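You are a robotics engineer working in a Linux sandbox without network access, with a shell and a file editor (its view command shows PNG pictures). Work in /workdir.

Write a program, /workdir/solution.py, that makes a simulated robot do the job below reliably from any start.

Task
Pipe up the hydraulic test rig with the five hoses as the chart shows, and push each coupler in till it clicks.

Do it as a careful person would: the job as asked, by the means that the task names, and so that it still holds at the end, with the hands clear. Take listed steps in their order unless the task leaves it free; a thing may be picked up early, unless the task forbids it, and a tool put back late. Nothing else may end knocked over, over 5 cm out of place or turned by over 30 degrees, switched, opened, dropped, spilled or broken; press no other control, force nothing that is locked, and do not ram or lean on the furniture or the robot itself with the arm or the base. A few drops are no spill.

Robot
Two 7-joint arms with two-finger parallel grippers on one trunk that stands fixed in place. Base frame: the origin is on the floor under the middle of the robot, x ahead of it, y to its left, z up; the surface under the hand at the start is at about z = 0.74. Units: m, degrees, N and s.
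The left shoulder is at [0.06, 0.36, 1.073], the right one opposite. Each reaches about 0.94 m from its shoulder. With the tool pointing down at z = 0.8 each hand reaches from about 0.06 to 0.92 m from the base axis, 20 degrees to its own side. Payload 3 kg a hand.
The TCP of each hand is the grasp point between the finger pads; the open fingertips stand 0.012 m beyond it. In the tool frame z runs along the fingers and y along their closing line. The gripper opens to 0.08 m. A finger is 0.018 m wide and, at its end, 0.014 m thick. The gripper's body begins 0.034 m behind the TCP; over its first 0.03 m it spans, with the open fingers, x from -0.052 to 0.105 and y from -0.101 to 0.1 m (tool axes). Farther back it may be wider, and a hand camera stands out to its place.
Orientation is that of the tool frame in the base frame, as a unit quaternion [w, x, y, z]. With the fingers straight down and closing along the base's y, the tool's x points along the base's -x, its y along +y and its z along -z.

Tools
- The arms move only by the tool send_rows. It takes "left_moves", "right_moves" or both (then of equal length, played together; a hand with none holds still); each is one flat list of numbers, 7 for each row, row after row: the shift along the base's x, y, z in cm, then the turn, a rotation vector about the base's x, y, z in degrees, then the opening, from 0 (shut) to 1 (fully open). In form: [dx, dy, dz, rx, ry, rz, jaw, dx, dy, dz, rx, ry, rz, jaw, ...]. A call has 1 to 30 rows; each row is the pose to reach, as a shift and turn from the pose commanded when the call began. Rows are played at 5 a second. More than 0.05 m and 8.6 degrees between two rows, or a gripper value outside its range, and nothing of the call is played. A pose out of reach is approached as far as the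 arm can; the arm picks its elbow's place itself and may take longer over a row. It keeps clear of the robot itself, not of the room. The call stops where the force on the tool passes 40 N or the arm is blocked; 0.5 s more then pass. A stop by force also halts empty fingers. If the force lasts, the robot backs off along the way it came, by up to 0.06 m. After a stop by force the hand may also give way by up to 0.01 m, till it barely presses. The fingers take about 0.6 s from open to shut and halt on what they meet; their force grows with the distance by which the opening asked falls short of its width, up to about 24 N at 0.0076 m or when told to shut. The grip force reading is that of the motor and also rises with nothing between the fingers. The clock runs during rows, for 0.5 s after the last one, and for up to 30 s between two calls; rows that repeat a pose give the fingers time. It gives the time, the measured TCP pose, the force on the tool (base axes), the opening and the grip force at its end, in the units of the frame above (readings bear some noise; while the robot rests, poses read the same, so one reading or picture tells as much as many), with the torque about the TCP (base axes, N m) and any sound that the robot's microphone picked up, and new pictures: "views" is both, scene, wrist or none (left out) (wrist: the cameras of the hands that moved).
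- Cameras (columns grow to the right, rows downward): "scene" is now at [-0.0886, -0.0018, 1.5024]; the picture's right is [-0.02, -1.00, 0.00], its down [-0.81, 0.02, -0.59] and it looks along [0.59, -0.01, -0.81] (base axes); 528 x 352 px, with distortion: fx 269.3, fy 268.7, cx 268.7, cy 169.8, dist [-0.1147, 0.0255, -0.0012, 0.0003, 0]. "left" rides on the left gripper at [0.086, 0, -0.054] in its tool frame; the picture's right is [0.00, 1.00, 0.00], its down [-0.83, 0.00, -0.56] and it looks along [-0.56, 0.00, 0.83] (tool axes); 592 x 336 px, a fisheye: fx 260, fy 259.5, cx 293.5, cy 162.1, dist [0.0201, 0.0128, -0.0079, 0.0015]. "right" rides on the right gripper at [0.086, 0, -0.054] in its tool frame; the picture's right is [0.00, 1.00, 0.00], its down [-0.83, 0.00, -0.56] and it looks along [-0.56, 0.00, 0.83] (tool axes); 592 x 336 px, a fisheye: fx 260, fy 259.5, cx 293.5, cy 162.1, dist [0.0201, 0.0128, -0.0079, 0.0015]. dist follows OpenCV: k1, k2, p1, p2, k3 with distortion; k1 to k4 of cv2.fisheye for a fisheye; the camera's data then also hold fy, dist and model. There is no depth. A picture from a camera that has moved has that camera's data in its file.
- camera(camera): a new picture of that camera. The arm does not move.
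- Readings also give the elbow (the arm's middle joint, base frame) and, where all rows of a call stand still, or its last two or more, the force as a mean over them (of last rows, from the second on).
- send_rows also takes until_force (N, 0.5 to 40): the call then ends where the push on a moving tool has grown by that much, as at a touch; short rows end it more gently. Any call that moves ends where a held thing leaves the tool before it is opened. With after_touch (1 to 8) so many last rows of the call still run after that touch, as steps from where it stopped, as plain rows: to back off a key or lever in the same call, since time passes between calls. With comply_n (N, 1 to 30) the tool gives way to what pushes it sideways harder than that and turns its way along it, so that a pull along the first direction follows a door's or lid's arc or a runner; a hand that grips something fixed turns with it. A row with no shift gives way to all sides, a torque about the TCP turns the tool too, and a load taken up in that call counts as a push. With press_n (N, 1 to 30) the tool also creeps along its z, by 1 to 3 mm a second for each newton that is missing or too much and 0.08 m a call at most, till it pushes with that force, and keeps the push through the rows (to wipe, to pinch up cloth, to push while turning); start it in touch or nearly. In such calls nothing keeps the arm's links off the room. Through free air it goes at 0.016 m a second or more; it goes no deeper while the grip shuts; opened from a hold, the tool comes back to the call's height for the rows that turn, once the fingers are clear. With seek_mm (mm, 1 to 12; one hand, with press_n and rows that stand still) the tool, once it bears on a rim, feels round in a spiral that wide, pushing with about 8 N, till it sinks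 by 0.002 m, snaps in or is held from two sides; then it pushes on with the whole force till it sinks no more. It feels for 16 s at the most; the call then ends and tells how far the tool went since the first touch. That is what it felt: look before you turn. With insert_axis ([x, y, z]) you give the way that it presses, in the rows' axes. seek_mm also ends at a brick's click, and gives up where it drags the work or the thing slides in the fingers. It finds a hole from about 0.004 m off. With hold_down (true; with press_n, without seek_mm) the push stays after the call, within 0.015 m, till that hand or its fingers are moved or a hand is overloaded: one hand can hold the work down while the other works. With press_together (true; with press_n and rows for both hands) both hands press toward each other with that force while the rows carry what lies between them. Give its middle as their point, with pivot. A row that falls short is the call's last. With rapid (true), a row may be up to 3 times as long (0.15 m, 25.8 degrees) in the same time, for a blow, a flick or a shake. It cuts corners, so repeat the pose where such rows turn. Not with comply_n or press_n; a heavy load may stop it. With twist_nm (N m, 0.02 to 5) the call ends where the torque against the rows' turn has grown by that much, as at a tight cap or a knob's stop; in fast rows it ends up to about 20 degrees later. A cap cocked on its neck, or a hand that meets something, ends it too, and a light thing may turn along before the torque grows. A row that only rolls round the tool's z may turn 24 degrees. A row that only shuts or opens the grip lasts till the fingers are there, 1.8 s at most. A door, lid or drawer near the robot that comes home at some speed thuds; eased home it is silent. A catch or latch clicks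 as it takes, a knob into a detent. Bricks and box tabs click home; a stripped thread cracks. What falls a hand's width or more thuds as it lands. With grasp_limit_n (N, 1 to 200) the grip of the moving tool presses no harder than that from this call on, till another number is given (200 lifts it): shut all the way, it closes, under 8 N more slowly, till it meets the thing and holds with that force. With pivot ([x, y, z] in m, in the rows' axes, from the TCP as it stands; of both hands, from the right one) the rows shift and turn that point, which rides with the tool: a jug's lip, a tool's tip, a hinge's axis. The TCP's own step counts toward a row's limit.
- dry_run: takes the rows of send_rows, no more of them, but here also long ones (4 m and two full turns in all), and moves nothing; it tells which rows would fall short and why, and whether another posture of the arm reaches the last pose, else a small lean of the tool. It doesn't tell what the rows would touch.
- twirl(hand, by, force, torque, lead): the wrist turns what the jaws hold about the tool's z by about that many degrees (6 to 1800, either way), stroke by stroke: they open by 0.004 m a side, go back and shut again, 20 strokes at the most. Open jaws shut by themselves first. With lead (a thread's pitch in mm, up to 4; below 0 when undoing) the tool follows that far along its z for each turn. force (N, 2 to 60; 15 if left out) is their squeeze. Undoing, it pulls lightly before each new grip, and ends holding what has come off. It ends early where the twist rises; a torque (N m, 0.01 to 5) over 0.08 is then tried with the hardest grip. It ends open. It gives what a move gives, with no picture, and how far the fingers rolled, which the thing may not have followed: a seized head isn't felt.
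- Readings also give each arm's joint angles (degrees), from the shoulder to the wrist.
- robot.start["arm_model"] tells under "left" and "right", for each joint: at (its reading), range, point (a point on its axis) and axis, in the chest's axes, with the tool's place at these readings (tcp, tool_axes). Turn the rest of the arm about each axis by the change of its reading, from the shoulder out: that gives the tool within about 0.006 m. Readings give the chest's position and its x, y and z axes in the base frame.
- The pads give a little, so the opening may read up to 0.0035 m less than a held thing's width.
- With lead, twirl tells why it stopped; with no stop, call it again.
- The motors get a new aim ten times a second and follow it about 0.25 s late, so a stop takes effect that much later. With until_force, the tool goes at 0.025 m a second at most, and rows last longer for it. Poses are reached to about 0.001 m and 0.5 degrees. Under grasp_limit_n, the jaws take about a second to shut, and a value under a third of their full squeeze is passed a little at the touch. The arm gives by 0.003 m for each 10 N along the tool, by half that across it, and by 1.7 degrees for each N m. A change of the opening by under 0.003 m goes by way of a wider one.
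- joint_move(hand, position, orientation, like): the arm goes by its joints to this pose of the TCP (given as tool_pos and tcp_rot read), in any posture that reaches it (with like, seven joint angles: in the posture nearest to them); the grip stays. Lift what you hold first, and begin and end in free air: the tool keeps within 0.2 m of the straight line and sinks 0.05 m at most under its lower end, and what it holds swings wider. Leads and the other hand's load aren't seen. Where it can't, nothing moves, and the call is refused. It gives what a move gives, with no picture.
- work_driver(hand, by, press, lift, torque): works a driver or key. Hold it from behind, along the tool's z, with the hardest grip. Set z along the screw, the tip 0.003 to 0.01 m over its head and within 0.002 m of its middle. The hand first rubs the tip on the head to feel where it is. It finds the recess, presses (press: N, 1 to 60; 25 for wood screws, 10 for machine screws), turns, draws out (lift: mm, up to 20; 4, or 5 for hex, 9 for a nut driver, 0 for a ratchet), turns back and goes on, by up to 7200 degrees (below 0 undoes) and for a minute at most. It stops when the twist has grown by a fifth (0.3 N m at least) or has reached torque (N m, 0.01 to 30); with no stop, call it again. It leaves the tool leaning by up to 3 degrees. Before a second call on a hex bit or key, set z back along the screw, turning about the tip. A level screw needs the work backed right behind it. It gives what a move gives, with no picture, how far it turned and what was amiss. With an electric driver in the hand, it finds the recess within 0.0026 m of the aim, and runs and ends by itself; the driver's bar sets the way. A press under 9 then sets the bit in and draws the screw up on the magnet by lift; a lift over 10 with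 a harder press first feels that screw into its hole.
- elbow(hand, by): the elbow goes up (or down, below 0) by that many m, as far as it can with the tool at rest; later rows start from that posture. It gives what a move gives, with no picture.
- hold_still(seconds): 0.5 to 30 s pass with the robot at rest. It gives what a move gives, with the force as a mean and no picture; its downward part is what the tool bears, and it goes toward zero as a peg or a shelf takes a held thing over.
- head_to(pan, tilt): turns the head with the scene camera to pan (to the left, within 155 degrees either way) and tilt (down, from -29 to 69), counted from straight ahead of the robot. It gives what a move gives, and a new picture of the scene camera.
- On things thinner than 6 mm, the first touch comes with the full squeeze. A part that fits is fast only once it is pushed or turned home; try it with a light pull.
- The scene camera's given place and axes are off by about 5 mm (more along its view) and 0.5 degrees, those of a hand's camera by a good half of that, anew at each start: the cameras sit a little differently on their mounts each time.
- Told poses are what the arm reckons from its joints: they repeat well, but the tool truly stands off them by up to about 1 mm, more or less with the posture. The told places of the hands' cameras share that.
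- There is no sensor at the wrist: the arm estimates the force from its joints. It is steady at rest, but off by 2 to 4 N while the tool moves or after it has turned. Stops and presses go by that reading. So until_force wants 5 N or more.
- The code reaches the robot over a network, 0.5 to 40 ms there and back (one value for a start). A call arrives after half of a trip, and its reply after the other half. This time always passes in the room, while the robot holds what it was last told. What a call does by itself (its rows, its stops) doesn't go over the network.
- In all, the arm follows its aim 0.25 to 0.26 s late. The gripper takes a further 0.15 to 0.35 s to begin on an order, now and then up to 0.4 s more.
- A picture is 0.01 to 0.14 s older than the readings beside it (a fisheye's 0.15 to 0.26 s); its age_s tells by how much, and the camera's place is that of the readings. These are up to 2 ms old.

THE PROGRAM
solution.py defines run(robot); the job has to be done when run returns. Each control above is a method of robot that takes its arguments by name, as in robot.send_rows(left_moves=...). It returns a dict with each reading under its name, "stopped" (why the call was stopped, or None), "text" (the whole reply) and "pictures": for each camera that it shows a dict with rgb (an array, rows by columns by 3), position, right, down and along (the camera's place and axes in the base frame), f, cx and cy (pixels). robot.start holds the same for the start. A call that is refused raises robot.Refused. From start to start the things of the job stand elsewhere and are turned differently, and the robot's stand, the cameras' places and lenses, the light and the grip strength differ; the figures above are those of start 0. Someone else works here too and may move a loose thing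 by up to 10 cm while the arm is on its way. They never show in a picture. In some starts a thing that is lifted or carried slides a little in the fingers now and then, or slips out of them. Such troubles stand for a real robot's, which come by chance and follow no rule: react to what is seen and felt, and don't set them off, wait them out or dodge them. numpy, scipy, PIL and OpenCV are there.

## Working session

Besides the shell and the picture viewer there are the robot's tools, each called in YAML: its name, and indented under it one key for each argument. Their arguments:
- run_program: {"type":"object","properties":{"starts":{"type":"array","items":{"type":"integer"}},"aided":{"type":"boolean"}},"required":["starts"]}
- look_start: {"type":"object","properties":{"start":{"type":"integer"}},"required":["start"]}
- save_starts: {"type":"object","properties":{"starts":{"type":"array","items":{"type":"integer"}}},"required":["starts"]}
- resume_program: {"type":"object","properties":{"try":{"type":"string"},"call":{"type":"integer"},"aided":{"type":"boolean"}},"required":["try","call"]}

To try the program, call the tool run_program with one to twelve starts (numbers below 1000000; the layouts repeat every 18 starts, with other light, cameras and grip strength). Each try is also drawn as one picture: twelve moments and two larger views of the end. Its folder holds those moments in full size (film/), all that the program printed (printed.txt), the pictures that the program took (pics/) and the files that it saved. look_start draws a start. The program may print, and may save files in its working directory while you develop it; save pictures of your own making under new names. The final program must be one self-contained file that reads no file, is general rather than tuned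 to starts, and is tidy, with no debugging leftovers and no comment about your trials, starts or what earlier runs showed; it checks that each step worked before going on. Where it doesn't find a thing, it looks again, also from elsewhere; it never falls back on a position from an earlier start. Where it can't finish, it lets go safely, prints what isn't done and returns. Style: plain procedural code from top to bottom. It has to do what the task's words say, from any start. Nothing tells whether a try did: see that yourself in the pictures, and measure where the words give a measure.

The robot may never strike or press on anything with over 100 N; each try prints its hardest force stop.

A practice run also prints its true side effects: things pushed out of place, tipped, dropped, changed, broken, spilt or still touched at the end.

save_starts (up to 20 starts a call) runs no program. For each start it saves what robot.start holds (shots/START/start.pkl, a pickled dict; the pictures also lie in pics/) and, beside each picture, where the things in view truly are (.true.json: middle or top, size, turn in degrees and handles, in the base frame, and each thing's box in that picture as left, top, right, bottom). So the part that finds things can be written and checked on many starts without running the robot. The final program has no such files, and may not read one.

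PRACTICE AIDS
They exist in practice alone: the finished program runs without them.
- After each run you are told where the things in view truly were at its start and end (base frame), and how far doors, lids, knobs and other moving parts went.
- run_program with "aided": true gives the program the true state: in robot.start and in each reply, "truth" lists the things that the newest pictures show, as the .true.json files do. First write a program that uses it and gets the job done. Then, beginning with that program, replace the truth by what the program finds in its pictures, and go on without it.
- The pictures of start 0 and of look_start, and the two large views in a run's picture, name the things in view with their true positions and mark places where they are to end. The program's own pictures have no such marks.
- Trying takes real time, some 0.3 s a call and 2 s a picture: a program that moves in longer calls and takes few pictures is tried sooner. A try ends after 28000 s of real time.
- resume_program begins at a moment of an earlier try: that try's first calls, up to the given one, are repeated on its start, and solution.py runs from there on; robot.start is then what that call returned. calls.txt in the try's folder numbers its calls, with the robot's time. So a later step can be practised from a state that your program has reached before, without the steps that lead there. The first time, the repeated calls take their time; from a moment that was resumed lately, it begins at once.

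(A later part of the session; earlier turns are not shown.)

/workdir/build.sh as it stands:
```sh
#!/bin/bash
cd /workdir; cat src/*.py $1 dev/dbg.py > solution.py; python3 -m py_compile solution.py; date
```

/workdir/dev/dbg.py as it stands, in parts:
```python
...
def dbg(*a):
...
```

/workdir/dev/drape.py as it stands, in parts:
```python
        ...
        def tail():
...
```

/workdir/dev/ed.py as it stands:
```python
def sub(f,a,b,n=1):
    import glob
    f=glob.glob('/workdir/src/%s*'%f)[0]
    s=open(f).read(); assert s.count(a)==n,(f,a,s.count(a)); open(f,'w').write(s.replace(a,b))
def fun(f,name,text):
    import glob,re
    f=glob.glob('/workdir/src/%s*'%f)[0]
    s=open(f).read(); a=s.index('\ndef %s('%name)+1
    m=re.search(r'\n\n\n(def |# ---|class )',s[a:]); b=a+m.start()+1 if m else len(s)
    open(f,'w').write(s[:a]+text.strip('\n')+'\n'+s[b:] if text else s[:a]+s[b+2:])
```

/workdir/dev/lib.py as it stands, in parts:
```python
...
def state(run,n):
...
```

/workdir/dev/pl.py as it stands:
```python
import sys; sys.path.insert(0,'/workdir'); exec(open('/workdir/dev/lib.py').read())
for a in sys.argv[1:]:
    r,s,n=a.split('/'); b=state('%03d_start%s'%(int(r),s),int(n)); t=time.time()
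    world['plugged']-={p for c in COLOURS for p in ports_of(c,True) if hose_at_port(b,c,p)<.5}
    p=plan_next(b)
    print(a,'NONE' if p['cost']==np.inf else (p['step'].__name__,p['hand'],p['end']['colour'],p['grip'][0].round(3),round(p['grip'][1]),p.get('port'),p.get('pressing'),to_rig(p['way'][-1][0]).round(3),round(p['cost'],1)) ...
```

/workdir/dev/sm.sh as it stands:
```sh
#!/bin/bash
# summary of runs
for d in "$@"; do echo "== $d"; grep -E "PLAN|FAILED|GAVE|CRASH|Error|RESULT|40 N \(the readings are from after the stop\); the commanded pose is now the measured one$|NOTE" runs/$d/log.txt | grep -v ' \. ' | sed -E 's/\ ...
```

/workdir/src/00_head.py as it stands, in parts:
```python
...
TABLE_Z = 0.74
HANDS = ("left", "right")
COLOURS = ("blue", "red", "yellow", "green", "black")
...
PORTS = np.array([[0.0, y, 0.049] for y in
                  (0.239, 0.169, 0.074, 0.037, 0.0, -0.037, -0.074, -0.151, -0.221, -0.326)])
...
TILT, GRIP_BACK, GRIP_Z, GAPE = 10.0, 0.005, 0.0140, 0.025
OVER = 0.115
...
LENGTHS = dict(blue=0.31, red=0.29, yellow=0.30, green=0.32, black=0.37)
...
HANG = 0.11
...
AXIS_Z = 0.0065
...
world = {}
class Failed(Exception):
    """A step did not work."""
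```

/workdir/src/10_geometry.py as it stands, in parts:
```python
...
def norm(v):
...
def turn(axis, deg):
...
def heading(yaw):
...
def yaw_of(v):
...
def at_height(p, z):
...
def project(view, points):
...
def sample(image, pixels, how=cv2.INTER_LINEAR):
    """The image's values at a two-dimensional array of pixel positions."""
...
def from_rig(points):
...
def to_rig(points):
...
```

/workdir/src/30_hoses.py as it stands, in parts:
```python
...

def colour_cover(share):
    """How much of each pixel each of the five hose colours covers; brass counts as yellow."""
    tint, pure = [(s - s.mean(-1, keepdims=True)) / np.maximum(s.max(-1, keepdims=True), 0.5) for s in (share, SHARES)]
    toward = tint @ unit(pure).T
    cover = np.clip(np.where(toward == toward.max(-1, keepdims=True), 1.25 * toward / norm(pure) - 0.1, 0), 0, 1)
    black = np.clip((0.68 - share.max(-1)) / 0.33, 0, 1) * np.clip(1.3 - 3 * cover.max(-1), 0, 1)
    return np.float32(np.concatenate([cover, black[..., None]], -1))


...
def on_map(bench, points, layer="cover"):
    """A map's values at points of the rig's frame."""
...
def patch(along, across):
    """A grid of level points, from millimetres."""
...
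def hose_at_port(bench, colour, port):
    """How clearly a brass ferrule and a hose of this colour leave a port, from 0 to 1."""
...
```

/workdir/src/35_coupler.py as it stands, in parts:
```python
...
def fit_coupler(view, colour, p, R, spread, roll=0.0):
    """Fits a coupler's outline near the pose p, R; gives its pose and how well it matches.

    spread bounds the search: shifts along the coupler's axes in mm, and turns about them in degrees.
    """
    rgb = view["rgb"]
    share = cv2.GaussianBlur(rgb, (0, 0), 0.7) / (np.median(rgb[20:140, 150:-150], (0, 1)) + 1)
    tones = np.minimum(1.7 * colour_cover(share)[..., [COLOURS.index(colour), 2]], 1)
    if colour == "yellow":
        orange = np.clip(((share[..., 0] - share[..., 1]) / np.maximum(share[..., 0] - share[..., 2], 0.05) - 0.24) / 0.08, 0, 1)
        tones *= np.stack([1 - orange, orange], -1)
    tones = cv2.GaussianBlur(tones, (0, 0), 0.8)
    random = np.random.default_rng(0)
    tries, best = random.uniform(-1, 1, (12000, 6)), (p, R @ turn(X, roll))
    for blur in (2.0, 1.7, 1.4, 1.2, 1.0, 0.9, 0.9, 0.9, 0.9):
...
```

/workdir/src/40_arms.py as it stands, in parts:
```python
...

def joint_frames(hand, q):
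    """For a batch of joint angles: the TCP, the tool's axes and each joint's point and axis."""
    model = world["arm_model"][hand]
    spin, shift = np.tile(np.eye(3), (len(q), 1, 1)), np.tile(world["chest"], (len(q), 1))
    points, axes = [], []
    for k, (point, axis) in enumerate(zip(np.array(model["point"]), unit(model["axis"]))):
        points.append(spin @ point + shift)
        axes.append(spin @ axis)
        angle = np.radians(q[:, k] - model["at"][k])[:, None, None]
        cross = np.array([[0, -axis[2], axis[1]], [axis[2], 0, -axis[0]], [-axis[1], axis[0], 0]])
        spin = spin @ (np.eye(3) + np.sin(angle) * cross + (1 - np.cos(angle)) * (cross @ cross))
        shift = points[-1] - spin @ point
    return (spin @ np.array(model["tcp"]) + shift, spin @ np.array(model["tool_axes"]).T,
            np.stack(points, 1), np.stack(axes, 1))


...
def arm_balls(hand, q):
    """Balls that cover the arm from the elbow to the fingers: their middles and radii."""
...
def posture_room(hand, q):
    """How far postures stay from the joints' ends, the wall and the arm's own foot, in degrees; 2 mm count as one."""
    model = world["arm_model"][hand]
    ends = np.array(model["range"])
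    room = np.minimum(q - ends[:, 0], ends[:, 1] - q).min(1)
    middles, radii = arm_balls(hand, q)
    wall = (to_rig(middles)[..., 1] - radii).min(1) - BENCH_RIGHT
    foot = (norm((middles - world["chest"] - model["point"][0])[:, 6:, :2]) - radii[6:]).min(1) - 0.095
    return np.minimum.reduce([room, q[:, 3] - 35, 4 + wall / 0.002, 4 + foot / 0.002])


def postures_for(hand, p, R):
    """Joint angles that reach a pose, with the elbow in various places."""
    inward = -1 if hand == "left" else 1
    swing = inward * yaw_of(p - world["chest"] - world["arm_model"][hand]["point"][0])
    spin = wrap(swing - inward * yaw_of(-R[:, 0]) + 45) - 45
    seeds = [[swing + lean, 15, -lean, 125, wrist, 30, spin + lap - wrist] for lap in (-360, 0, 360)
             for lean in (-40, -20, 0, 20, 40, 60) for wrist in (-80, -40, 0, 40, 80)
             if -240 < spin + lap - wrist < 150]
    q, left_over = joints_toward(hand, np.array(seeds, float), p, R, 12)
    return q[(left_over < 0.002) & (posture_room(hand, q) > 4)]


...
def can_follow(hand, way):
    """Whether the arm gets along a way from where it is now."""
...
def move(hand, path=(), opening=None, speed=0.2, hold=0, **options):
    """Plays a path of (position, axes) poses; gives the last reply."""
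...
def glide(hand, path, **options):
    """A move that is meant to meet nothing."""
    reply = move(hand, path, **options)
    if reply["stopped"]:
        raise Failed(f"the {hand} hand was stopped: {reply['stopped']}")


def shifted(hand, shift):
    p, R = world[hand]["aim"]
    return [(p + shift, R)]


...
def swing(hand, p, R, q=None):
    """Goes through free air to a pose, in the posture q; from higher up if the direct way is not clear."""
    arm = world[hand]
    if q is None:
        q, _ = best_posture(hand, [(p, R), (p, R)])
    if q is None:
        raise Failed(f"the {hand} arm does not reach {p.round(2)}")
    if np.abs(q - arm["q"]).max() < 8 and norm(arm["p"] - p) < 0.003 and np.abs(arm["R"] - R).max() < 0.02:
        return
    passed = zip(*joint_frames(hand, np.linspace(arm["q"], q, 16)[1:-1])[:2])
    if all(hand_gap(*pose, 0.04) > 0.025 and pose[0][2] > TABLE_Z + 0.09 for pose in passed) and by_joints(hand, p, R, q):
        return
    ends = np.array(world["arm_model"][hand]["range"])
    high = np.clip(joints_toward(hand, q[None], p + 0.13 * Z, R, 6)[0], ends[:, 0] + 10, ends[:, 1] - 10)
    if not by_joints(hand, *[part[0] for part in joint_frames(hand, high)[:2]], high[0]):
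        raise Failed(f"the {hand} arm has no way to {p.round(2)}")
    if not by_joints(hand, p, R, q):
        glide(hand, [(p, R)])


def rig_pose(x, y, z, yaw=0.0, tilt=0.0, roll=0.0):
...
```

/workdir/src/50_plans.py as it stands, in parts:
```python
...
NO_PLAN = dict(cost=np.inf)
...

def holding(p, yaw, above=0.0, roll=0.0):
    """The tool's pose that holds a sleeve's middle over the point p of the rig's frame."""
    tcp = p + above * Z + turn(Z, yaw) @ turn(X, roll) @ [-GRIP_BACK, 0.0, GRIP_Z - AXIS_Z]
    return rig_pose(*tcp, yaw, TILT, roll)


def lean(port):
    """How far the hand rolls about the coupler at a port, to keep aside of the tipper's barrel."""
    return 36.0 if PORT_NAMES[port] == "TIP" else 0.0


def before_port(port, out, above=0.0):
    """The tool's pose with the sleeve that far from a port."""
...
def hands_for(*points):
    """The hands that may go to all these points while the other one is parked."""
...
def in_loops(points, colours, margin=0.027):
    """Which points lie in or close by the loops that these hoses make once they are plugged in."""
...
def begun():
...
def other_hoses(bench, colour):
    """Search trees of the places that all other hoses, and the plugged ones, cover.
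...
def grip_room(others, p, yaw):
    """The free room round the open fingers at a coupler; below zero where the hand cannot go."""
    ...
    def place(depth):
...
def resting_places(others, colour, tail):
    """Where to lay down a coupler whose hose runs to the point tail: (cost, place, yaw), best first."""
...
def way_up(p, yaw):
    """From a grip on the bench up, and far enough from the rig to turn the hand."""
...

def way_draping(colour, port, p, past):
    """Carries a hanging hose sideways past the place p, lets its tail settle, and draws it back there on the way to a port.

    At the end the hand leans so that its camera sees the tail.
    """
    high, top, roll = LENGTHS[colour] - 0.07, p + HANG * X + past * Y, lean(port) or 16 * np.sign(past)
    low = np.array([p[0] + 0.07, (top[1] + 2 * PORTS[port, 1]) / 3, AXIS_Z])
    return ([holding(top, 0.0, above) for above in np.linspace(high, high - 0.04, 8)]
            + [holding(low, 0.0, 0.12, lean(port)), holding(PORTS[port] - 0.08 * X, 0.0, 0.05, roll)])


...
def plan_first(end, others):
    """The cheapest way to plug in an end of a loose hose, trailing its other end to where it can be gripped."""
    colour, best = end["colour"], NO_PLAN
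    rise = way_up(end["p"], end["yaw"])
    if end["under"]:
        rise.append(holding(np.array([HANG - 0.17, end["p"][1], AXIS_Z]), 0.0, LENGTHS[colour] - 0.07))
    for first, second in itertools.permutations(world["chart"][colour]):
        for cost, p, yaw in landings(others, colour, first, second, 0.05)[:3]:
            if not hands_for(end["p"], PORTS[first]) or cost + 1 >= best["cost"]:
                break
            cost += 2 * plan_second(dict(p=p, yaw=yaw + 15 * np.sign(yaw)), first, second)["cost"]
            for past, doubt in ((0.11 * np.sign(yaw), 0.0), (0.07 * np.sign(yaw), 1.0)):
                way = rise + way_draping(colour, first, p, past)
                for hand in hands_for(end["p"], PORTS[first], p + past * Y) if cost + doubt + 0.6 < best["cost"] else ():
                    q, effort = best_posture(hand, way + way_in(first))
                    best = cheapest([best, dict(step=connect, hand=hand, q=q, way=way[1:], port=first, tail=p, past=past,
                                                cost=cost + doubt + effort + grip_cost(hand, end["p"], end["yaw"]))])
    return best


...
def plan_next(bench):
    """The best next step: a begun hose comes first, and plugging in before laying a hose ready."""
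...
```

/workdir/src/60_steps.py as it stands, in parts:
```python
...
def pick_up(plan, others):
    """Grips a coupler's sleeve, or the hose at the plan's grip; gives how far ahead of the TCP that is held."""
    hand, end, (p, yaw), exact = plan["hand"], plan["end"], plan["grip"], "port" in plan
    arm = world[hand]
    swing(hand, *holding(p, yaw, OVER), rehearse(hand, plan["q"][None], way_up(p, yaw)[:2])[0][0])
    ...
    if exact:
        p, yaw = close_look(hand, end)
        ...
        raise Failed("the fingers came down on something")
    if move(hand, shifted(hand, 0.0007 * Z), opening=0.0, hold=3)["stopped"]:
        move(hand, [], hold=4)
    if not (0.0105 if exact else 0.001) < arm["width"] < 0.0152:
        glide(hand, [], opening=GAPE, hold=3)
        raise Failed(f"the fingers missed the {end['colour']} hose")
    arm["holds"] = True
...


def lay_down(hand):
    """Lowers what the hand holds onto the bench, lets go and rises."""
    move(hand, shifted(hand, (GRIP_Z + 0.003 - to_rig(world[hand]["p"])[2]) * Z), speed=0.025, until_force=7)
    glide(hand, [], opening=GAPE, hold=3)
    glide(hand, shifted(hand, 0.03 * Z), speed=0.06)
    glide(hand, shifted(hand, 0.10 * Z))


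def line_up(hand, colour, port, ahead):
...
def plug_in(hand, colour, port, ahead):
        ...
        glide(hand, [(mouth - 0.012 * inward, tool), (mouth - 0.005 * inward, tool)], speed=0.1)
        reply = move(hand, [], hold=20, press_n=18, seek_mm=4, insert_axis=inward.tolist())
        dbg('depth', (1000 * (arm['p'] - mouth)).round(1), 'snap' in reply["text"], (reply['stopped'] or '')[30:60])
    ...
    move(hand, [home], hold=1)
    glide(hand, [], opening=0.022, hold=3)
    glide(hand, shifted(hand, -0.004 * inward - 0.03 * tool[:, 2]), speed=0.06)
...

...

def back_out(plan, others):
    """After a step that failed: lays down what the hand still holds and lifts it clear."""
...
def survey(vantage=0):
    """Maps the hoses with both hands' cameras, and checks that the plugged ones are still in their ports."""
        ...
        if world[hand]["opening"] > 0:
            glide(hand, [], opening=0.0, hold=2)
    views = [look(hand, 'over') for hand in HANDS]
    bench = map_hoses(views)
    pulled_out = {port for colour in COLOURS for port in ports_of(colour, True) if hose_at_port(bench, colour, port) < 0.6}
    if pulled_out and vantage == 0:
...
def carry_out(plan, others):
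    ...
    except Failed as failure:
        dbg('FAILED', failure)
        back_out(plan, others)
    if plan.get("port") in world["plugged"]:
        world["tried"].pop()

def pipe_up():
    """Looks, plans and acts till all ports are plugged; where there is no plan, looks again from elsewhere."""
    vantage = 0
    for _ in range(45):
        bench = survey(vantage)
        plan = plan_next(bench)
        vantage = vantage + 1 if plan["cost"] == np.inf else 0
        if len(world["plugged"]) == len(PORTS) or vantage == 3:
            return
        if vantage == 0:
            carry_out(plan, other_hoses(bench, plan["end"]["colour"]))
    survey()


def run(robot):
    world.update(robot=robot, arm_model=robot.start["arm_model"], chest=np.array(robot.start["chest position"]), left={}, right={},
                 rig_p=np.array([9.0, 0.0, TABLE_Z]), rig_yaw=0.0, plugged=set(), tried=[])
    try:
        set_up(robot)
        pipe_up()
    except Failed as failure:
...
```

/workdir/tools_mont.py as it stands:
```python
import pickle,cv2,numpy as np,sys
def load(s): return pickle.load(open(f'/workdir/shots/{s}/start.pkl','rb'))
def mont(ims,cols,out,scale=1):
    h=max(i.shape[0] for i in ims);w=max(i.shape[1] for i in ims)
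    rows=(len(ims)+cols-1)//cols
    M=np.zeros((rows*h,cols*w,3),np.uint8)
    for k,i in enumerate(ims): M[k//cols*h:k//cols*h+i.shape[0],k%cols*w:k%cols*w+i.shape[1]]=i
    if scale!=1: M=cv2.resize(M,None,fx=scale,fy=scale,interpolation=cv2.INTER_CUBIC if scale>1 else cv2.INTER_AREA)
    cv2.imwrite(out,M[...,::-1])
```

View /workdir/tmp/a.png

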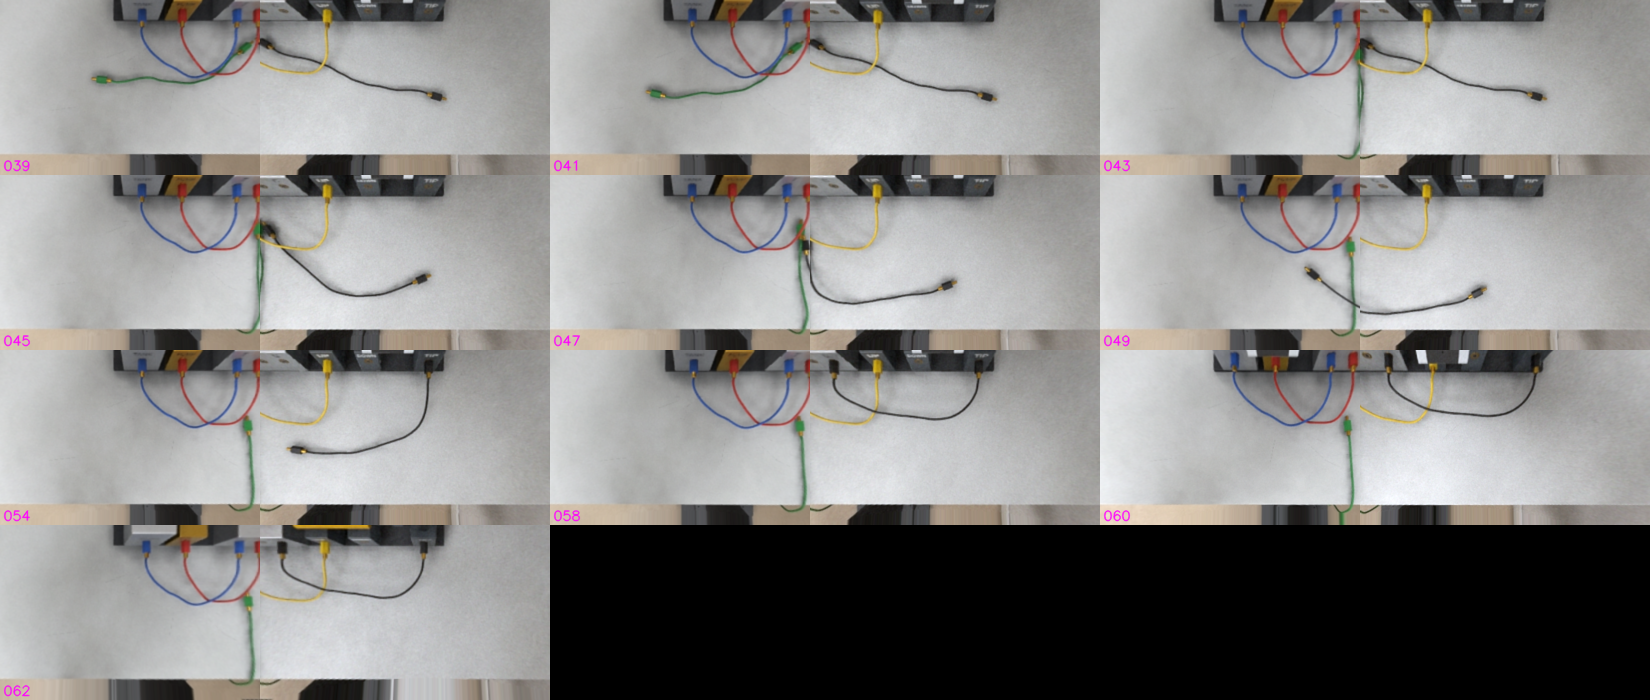

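```bash
cd /workdir && cat > tmp/s.py <<'EOF'
import sys; sys.path.insert(0,'/workdir'); exec(open('/workdir/dev/lib.py').read())
b=state('021_start12',41)
print(world['rig_p'],world['arm_model']['left']['range'])
def why(hand,q):
    model = world["arm_model"][hand]; ends=np.array(model['range']); m,r=arm_balls(hand,q)
    foot=(norm((m - world["chest"] - model["point"][0])[:, 6:, :2]) - r[6:]).min(1) - 0.095
    return np.minimum(q - ends[:, 0], ends[:, 1] - q).min(1),foot
pr=posture_room
for e in b['ends']:
    o=other_hoses(b,e['colour']); print(e['colour'],e['p'].round(3),e['yaw'],grip_room(o,e['p'],e['yaw']))
    if abs(e['p'][1])<.2: continue
    hand='left' if e['p'][1]>0 else 'right'
    for above in (0,.045,.08,OVER):
        posture_room=lambda h,q:np.full(len(q),50.)
        q=postures_for(hand,*holding(e['p'],e['yaw'],above)); posture_room=pr
        a,f=why(hand,q); k=pr(hand,q).argmax(); print('  ',above,q[k].round(),a[k].round(),f[k].round(3),pr(hand,q)[k].round())
EOF
python3 tmp/s.py; V=1 python3 dev/pl.py 21/12/41 21/12/39 21/12/7 21/12/20| cut -c1-120; python3 dev/seq.py 021_start12 1 35
```

```text
[ 0.50946726 -0.04475889  0.73962859] [[-164.0, 164.0], [-99.0, 99.0], [-164.0, 164.0], [6.0, 174.0], [-164.0, 164.0], [-33.0, 179.0], [-209.0, 119.0]]
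green [-0.053  0.029  0.006] -51.0 -1.0
green [-0.147  0.31   0.006] 78.0 0.08375747434639415
   0 [ 86.  31. -42. 158.  73.  13.  52.] 16.0 0.11 16.0
   0.045 [ 97.  17. -61. 167.  34.  11.  81.] 7.0 0.11 7.0
   0.08 [-37.  -8.  60. 169. -11.  17. 111.] 5.0 0.11 5.0
   0.115 [-31. -23.  64. 169.  25.  27.  86.] 5.0 0.11 5.0
black [-0.153 -0.354  0.006] -105.0 0.2020597588957516
   0 [ -52.   21.   34.  159.  -84.   22. -192.] 15.0 0.094 15.0
   0.045 [ 74.  14. -65. 170.  26.   9.  89.] 4.0 0.094 4.0
   0.08 [-66. -15.  74. 172.  18.  17.  94.] 2.0 0.094 2.0
   0.115 [-53. -26.  63. 171.  30.  29.  84.] 3.0 0.094 3.0
black [-0.045 -0.009  0.006] 63.0 -1.0
  option green relay [-0.053  0.029] -51.0 right None cost 14.9
  option green rake [-0.053  0.029] -51.0 left None cost 20.3
  option black relay [-0.045 -0.009] 63.0 right None cost 15.9
21/12/41 ('relay', 'right', 'green', array([-0.145,  0.172,  0.006]), -52, None, None, array([-0.223, -0.003,  0.029]), 
  option green rake [-0.119  0.318] 84.0 left None cost 15.1
  option black relay [-0.044 -0.007] 63.0 right None cost 16.1
21/12/39 ('rake', 'left', 'green', array([-0.106,  0.278,  0.014]), 0, None, False, array([-0.145,  0.268,  0.014]), np.
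  option blue connect [-0.194  0.082] -90.0 left 0 cost 18.8
  option yellow connect [ 0.006 -0.451] -75.0 right 7 cost 6.4
21/12/7 ('connect', 'right', 'yellow', array([ 0.006, -0.451,  0.006]), -75, 7, None, array([-0.085, -0.153,  0.106]), n
  option blue connect [-0.193  0.081] -93.0 left 0 cost 8.0
  option red connect [-0.172  0.029] -132.0 left 1 cost 7.3
  option blue relay [-0.193  0.081] -93.0 left None cost 13.3
  option red relay [-0.043  0.277] 72.0 left None cost 18.7
  option red relay [-0.172  0.029] -132.0 right None cost 12.1
  option red rake [-0.043  0.277] 72.0 left None cost 22.4
  option green relay [-0.057  0.049] -72.0 left None cost 11.1
  option green rake [-0.057  0.049] -72.0 left None cost 15.6
  option green rake [-0.117  0.353] 96.0 left None cost 16.4
  option black relay [-0.044 -0.008] 63.0 right None cost 17.3
21/12/20 ('connect', 'left', 'red', array([-0.172,  0.029,  0.006]), -132, 1, None, array([-0.085,  0.171,  0.106]), np.
```

View /workdir/tmp/a.png

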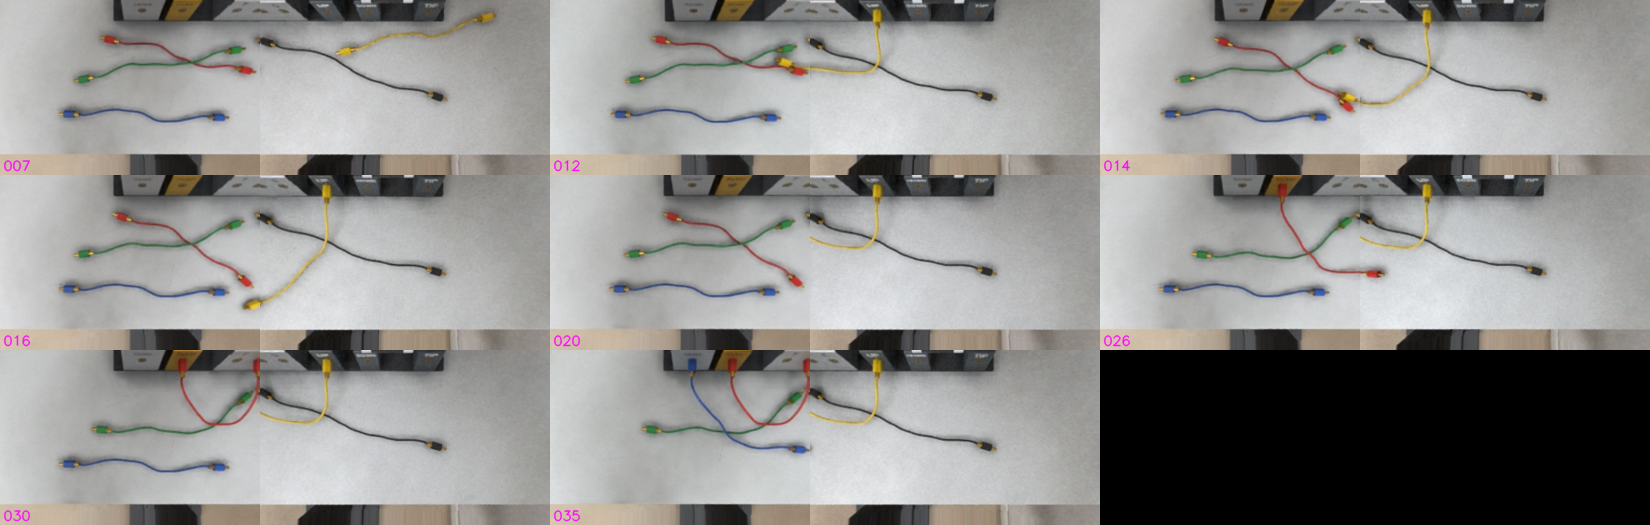

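```bash
cd /workdir && cat > tmp/e.py <<'EOF'
exec(open('/workdir/dev/ed.py').read())
fun('50','holding','''
def holding(p, yaw, above=0.0, roll=0.0):
    """The tool's pose that holds a sleeve's middle over the point p of the rig's frame.

    In free air the hand leans away from a near shoulder, so that the elbow need not fold right up.
    """
    tcp = p + above * Z + turn(Z, yaw) @ turn(X, roll) @ [-GRIP_BACK, 0.0, GRIP_Z - AXIS_Z]
    tcp, tool = rig_pose(*tcp, yaw, TILT, roll)
    outward = min((at_height(tcp - 0.3 * tool[:, 2] - shoulder(hand), 0.0) for hand in HANDS), key=norm)
    away = min(190 * (0.385 - norm(outward)), 250 * above, -450 * (p[0] + 0.105), 25.0)
    return tcp, turn(np.cross(Z, outward), max(away, 0.0)) @ tool
''')
sub('40','def joint_frames(hand, q):','''def shoulder(hand):
    return world["chest"] + world["arm_model"][hand]["point"][0]


def joint_frames(hand, q):''')
sub('40','''    model = world["arm_model"][hand]
    ends = np.array(model["range"])
''','''    ends = np.array(world["arm_model"][hand]["range"])
''')
sub('40','middles - world["chest"] - model["point"][0]','middles - shoulder(hand)')
sub('40','p - world["chest"] - world["arm_model"][hand]["point"][0]','p - shoulder(hand)')
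fun('30','hose_at_port','''
def sits_in_port(bench, views, colour, port):
    """Whether a hose of this colour leaves a port; a coloured sleeve, unlike a black one, shows that by itself."""
    k, view = COLOURS.index(colour), min(views, key=lambda view: norm(view["p"] - from_rig(PORTS[port])))
    sleeve = sample(view["rgb"], project(view, from_rig(PORTS[port] + patch(range(-17, -3), range(-3, 4))[None])))
    hose = on_map(bench["loops"], PORTS[port] + patch(range(-44, -24), range(-8, 9)))[:, [k, 2]]
    return (np.minimum(2 * hose.reshape(20, -1).max(1), 1).mean() > 0.6
            or colour != "black" and colour_cover(sleeve / bench_colour(view))[..., k].mean() > 0.6)
''')
sub('30','def colour_cover(share):','''def bench_colour(view):
    """The colour of the bench under a hand's camera."""
    return np.median(view["rgb"][20:140, 150:-150], (0, 1)) + 1


def colour_cover(share):''')
sub('35','(np.median(rgb[20:140, 150:-150], (0, 1)) + 1)','bench_colour(view)')
sub('60','if hose_at_port(bench, colour, port) < 0.6}','if not sits_in_port(bench, views, colour, port)}')
EOF
python3 tmp/e.py; sed -i '/hose_at_port/d' dev/pl.py; python3 tmp/s.py | tail -11; V=1 python3 dev/pl.py 21/12/41 21/12/39 21/12/7 21/12/20 21/12/58 21/14/54 21/14/59| cut -c1-120
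```

```text
green [-0.147  0.31   0.006] 78.0 0.08375747434639415
   0 [ 86.  31. -42. 158.  73.  13.  52.] 16.0 0.11 16.0
   0.045 [ 96.  19. -64. 161.  18.  26.  91.] 13.0 0.124 13.0
   0.08 [121.  11. -94. 163.   2.  32. 101.] 11.0 0.124 11.0
   0.115 [ 141.   20. -112.  162.   13.   40.   92.] 12.0 0.124 12.0
black [-0.153 -0.354  0.006] -105.0 0.2020597588957516
   0 [ -52.   21.   34.  159.  -84.   22. -192.] 15.0 0.094 15.0
   0.045 [ 67.  13. -64. 164.   4.  24. 103.] 10.0 0.109 10.0
   0.08 [ 98.  18. -92. 163.  15.  36.  93.] 11.0 0.112 11.0
   0.115 [ 118.   21. -113.  163.   14.   43.   93.] 11.0 0.112 11.0
black [-0.045 -0.009  0.006] 63.0 -1.0
  option green relay [-0.053  0.029] -51.0 left None cost 14.7
  option green relay [-0.147  0.31 ] 78.0 left None cost 10.4
  option green rake [-0.053  0.029] -51.0 left None cost 20.3
  option black relay [-0.153 -0.354] -105.0 right None cost 11.0
  option black relay [-0.045 -0.009] 63.0 right None cost 15.0
21/12/41 ('relay', 'left', 'green', array([-0.147,  0.31 ,  0.006]), 78, None, None, array([-0.187, -0.135,  0.029]), np
  option green relay [-0.119  0.318] 84.0 left None cost 9.9
  option green rake [-0.119  0.318] 84.0 left None cost 15.1
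  option black relay [-0.152 -0.353] -105.0 right None cost 10.9
  option black relay [-0.044 -0.007] 63.0 right None cost 15.0
21/12/39 ('relay', 'left', 'green', array([-0.119,  0.318,  0.006]), 84, None, None, array([-0.187, -0.135,  0.029]), np
  option blue connect [-0.194  0.082] -90.0 left 0 cost 18.7
  option yellow connect [ 0.006 -0.451] -75.0 right 7 cost 5.6
21/12/7 ('connect', 'right', 'yellow', array([ 0.006, -0.451,  0.006]), -75, 7, None, array([-0.085, -0.153,  0.106]), n
  option blue connect [-0.193  0.081] -93.0 left 0 cost 8.0
  option red connect [-0.172  0.029] -132.0 left 1 cost 7.3
  option blue relay [-0.193  0.081] -93.0 left None cost 12.4
  option red relay [-0.043  0.277] 72.0 left None cost 18.7
  option red relay [-0.172  0.029] -132.0 right None cost 12.1
  option red rake [-0.043  0.277] 72.0 left None cost 22.4
  option green relay [-0.057  0.049] -72.0 left None cost 11.0
  option green relay [-0.117  0.353] 96.0 left None cost 10.8
  option green rake [-0.057  0.049] -72.0 left None cost 15.6
  option green rake [-0.117  0.353] 96.0 left None cost 16.4
  option black relay [-0.152 -0.354] -105.0 right None cost 10.9
  option black relay [-0.044 -0.008] 63.0 right None cost 15.9
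21/12/20 ('connect', 'left', 'red', array([-0.172,  0.029,  0.006]), -132, 1, None, array([-0.085,  0.171,  0.106]), np.
  option green relay [-0.111  0.021] 6.0 right None cost 13.6
21/12/58 ('relay', 'right', 'green', array([-0.146,  0.017,  0.006]), -23, None, None, array([-0.171, -0.342,  0.029]), 
  option red connect [-0.047  0.122] -12.0 right 1 cost 16.6
  option red connect [-0.162  0.298] 60.0 left 1 cost 2.7
21/14/54 ('connect', 'left', 'red', array([-0.162,  0.298,  0.006]), 60, 1, None, array([-0.085,  0.171,  0.106]), np.fl
  option red relay [-0.019  0.143] 39.0 left None cost 2.5
  option red rake [-0.019  0.143] 39.0 left None cost 8.9
21/14/59 ('relay', 'left', 'red', array([-0.118,  0.117,  0.006]), -7, None, None, array([-0.132,  0.095,  0.029]), np.f
```

```bash
cd /workdir && cat > tmp/e.py <<'EOF'
exec(open('/workdir/dev/ed.py').read())
fun('50','way_draping','''
def way_draping(colour, port, p, past, pull=0.0):
    """Carries a hanging hose sideways past the place p, lets its tail settle, and draws it back there on the way to a port.

    It first pulls the hose by so much farther from the rig. At the end the hand leans so that its camera sees the tail.
    """
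    high, top, roll = LENGTHS[colour] - 0.07, p + HANG * X + past * Y, lean(port) or 16 * np.sign(past)
    low = np.array([p[0] + 0.07, (top[1] + 2 * PORTS[port, 1]) / 3, AXIS_Z])
    return ([holding(top - pull * X, 0.0, high)] + [holding(top, 0.0, high - down) for down in np.linspace(0, 0.04, 8)]
            + [holding(low, 0.0, 0.12, lean(port)), holding(PORTS[port] - 0.08 * X, 0.0, 0.05, roll)])
''')
sub('50','''            for past, doubt in ((0.11 * np.sign(yaw), 0.0), (0.07 * np.sign(yaw), 1.0)):
                way = rise + way_draping(colour, first, p, past)
''','''            for past, pull, doubt in ((0.11 * np.sign(yaw), 0.07, 0.0), (0.07 * np.sign(yaw), 0.03, 1.0)):
                way = rise + way_draping(colour, first, p, past, pull * caught)
''')
sub('50','''    rise = way_up(end["p"], end["yaw"])
''','''    rise, caught = way_up(end["p"], end["yaw"]), in_loops(end["trail"][-1:], begun()).any()
''')
sub('40','def shifted(hand, shift):','''def set_fingers(hand, opening, path=()):
    """Opens or shuts the fingers; a stop by force halts them, so they then get a second go."""
    if move(hand, path, opening, hold=3)["stopped"]:
        move(hand, hold=4)


def shifted(hand, shift):''')
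sub('60','''    if move(hand, shifted(hand, 0.0007 * Z), opening=0.0, hold=3)["stopped"]:
        move(hand, [], hold=4)
''','''    set_fingers(hand, 0.0, shifted(hand, 0.0007 * Z))
''')
sub('60','''        glide(hand, [], opening=GAPE, hold=3)
        raise''','''        set_fingers(hand, GAPE)
        raise''')
sub('60','glide(hand, [], opening=0.022, hold=3)','set_fingers(hand, 0.022)')
sub('60','glide(hand, [], opening=0.0, hold=2)','set_fingers(hand, 0.0)')
sub('60','move(hand, [], hold=20','move(hand, hold=20')
fun('60','lay_down','''
def lay_down(hand):
    """Lowers what the hand holds onto the bench, lets go and rises."""
    move(hand, shifted(hand, (GRIP_Z + 0.003 - to_rig(world[hand]["p"])[2]) * Z), speed=0.025, until_force=7)
    set_fingers(hand, GAPE)
    p, yaw = at_height(to_rig(world[hand]["p"]), AXIS_Z), yaw_of(-world[hand]["R"][:, 0]) - world["rig_yaw"]
    move(hand, [holding(p + GRIP_BACK * heading(yaw), yaw, above) for above in (0.013, 0.023, 0.033, 0.13)])
''')
fun('60','back_out','''
def lift_clear(hand):
    arm = world[hand]
    if arm["p"][2] < TABLE_Z + 0.16:
        move(hand, [(at_height(arm["p"], TABLE_Z + 0.17) - 0.01 * heading(world["rig_yaw"]), arm["R"])], speed=0.12)


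def back_out(plan, others):
    """After a step that failed: lays down what the hand still holds and lifts it clear."""
    hand = plan["hand"]
    arm, inward = world[hand], heading(world["rig_yaw"])
    if not arm["holds"] or arm["width"] < 0.0015:
        lift_clear(hand)
        return
    move(hand, shifted(hand, min(0.0, -0.065 - to_rig(arm["p"])[0]) * inward), speed=0.05)
    move(hand, [(at_height(arm["p"], max(arm["p"][2], TABLE_Z + 0.11)) - 0.03 * inward, arm["R"])], speed=0.1)
    places = [place for place in resting_places(others, plan["end"]["colour"], plan["tail"]) if hand in hands_for(place[1])]
    for _, p, yaw in places[:12] + [(0.0, *plan["grip"])]:
        way = [holding(p, yaw, 0.08), holding(p, yaw, 0.02)]
        if can_follow(hand, way):
            move(hand, way, speed=0.12)
            break
    lay_down(hand)
''')
fun('60','pipe_up','''
def pipe_up():
    """Looks, plans and acts till all ports are plugged; where there is no plan, looks again from elsewhere."""
    vantage = 0
    for steps_left in range(50, -1, -1):
        try:
            bench = survey(vantage)
            plan = plan_next(bench)
        except Failed as failure:
            dbg('FAILED survey', failure)
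            print("No look at the bench:", failure)
            plan = NO_PLAN
            for hand in HANDS:
                lift_clear(hand)
        vantage = vantage + 1 if plan["cost"] == np.inf else 0
        if len(world["plugged"]) == len(PORTS) or vantage == 3 or steps_left == 0:
            return
        if vantage == 0:
            carry_out(plan, other_hoses(bench, plan["end"]["colour"]))
''')
sub('60','''        dbg('FAILED', failure)
''','''        dbg('FAILED', failure)
        print("Trying anew:", failure)
''')
sub('40','''raise Failed(f"the {hand} hand was stopped: {reply['stopped']}")''','''raise Failed(f"the {hand} hand: {reply['stopped'].split(';')[0]}")''')
EOF
python3 tmp/e.py; ./build.sh; sed -i 's/ hand was stopped: stopped in row/ hand: stopped in row/' dev/sm.sh; cat > dev/s2.sh <<'EOF'
#!/bin/bash
# short summary: leaves out plain second plugs and empty tail looks
cd /workdir; dev/sm.sh $(cd runs; ls -d $@) | grep -vE "cost -[89]\.[0-9]$|tail None" | sed -E 's/connect/con/; s/NOTE tail/  t/; s/^\[[0-9]+ (c[0-9]+)\]/\1/; s/[][]//g; s/  */ /g; s/ far \([^)]*\)//; s/ cost//; s/ right/ R/; s/ left/ L/; s/; the comm.*//'
EOF
chmod +x dev/s2.sh
```

```text
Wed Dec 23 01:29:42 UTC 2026
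```

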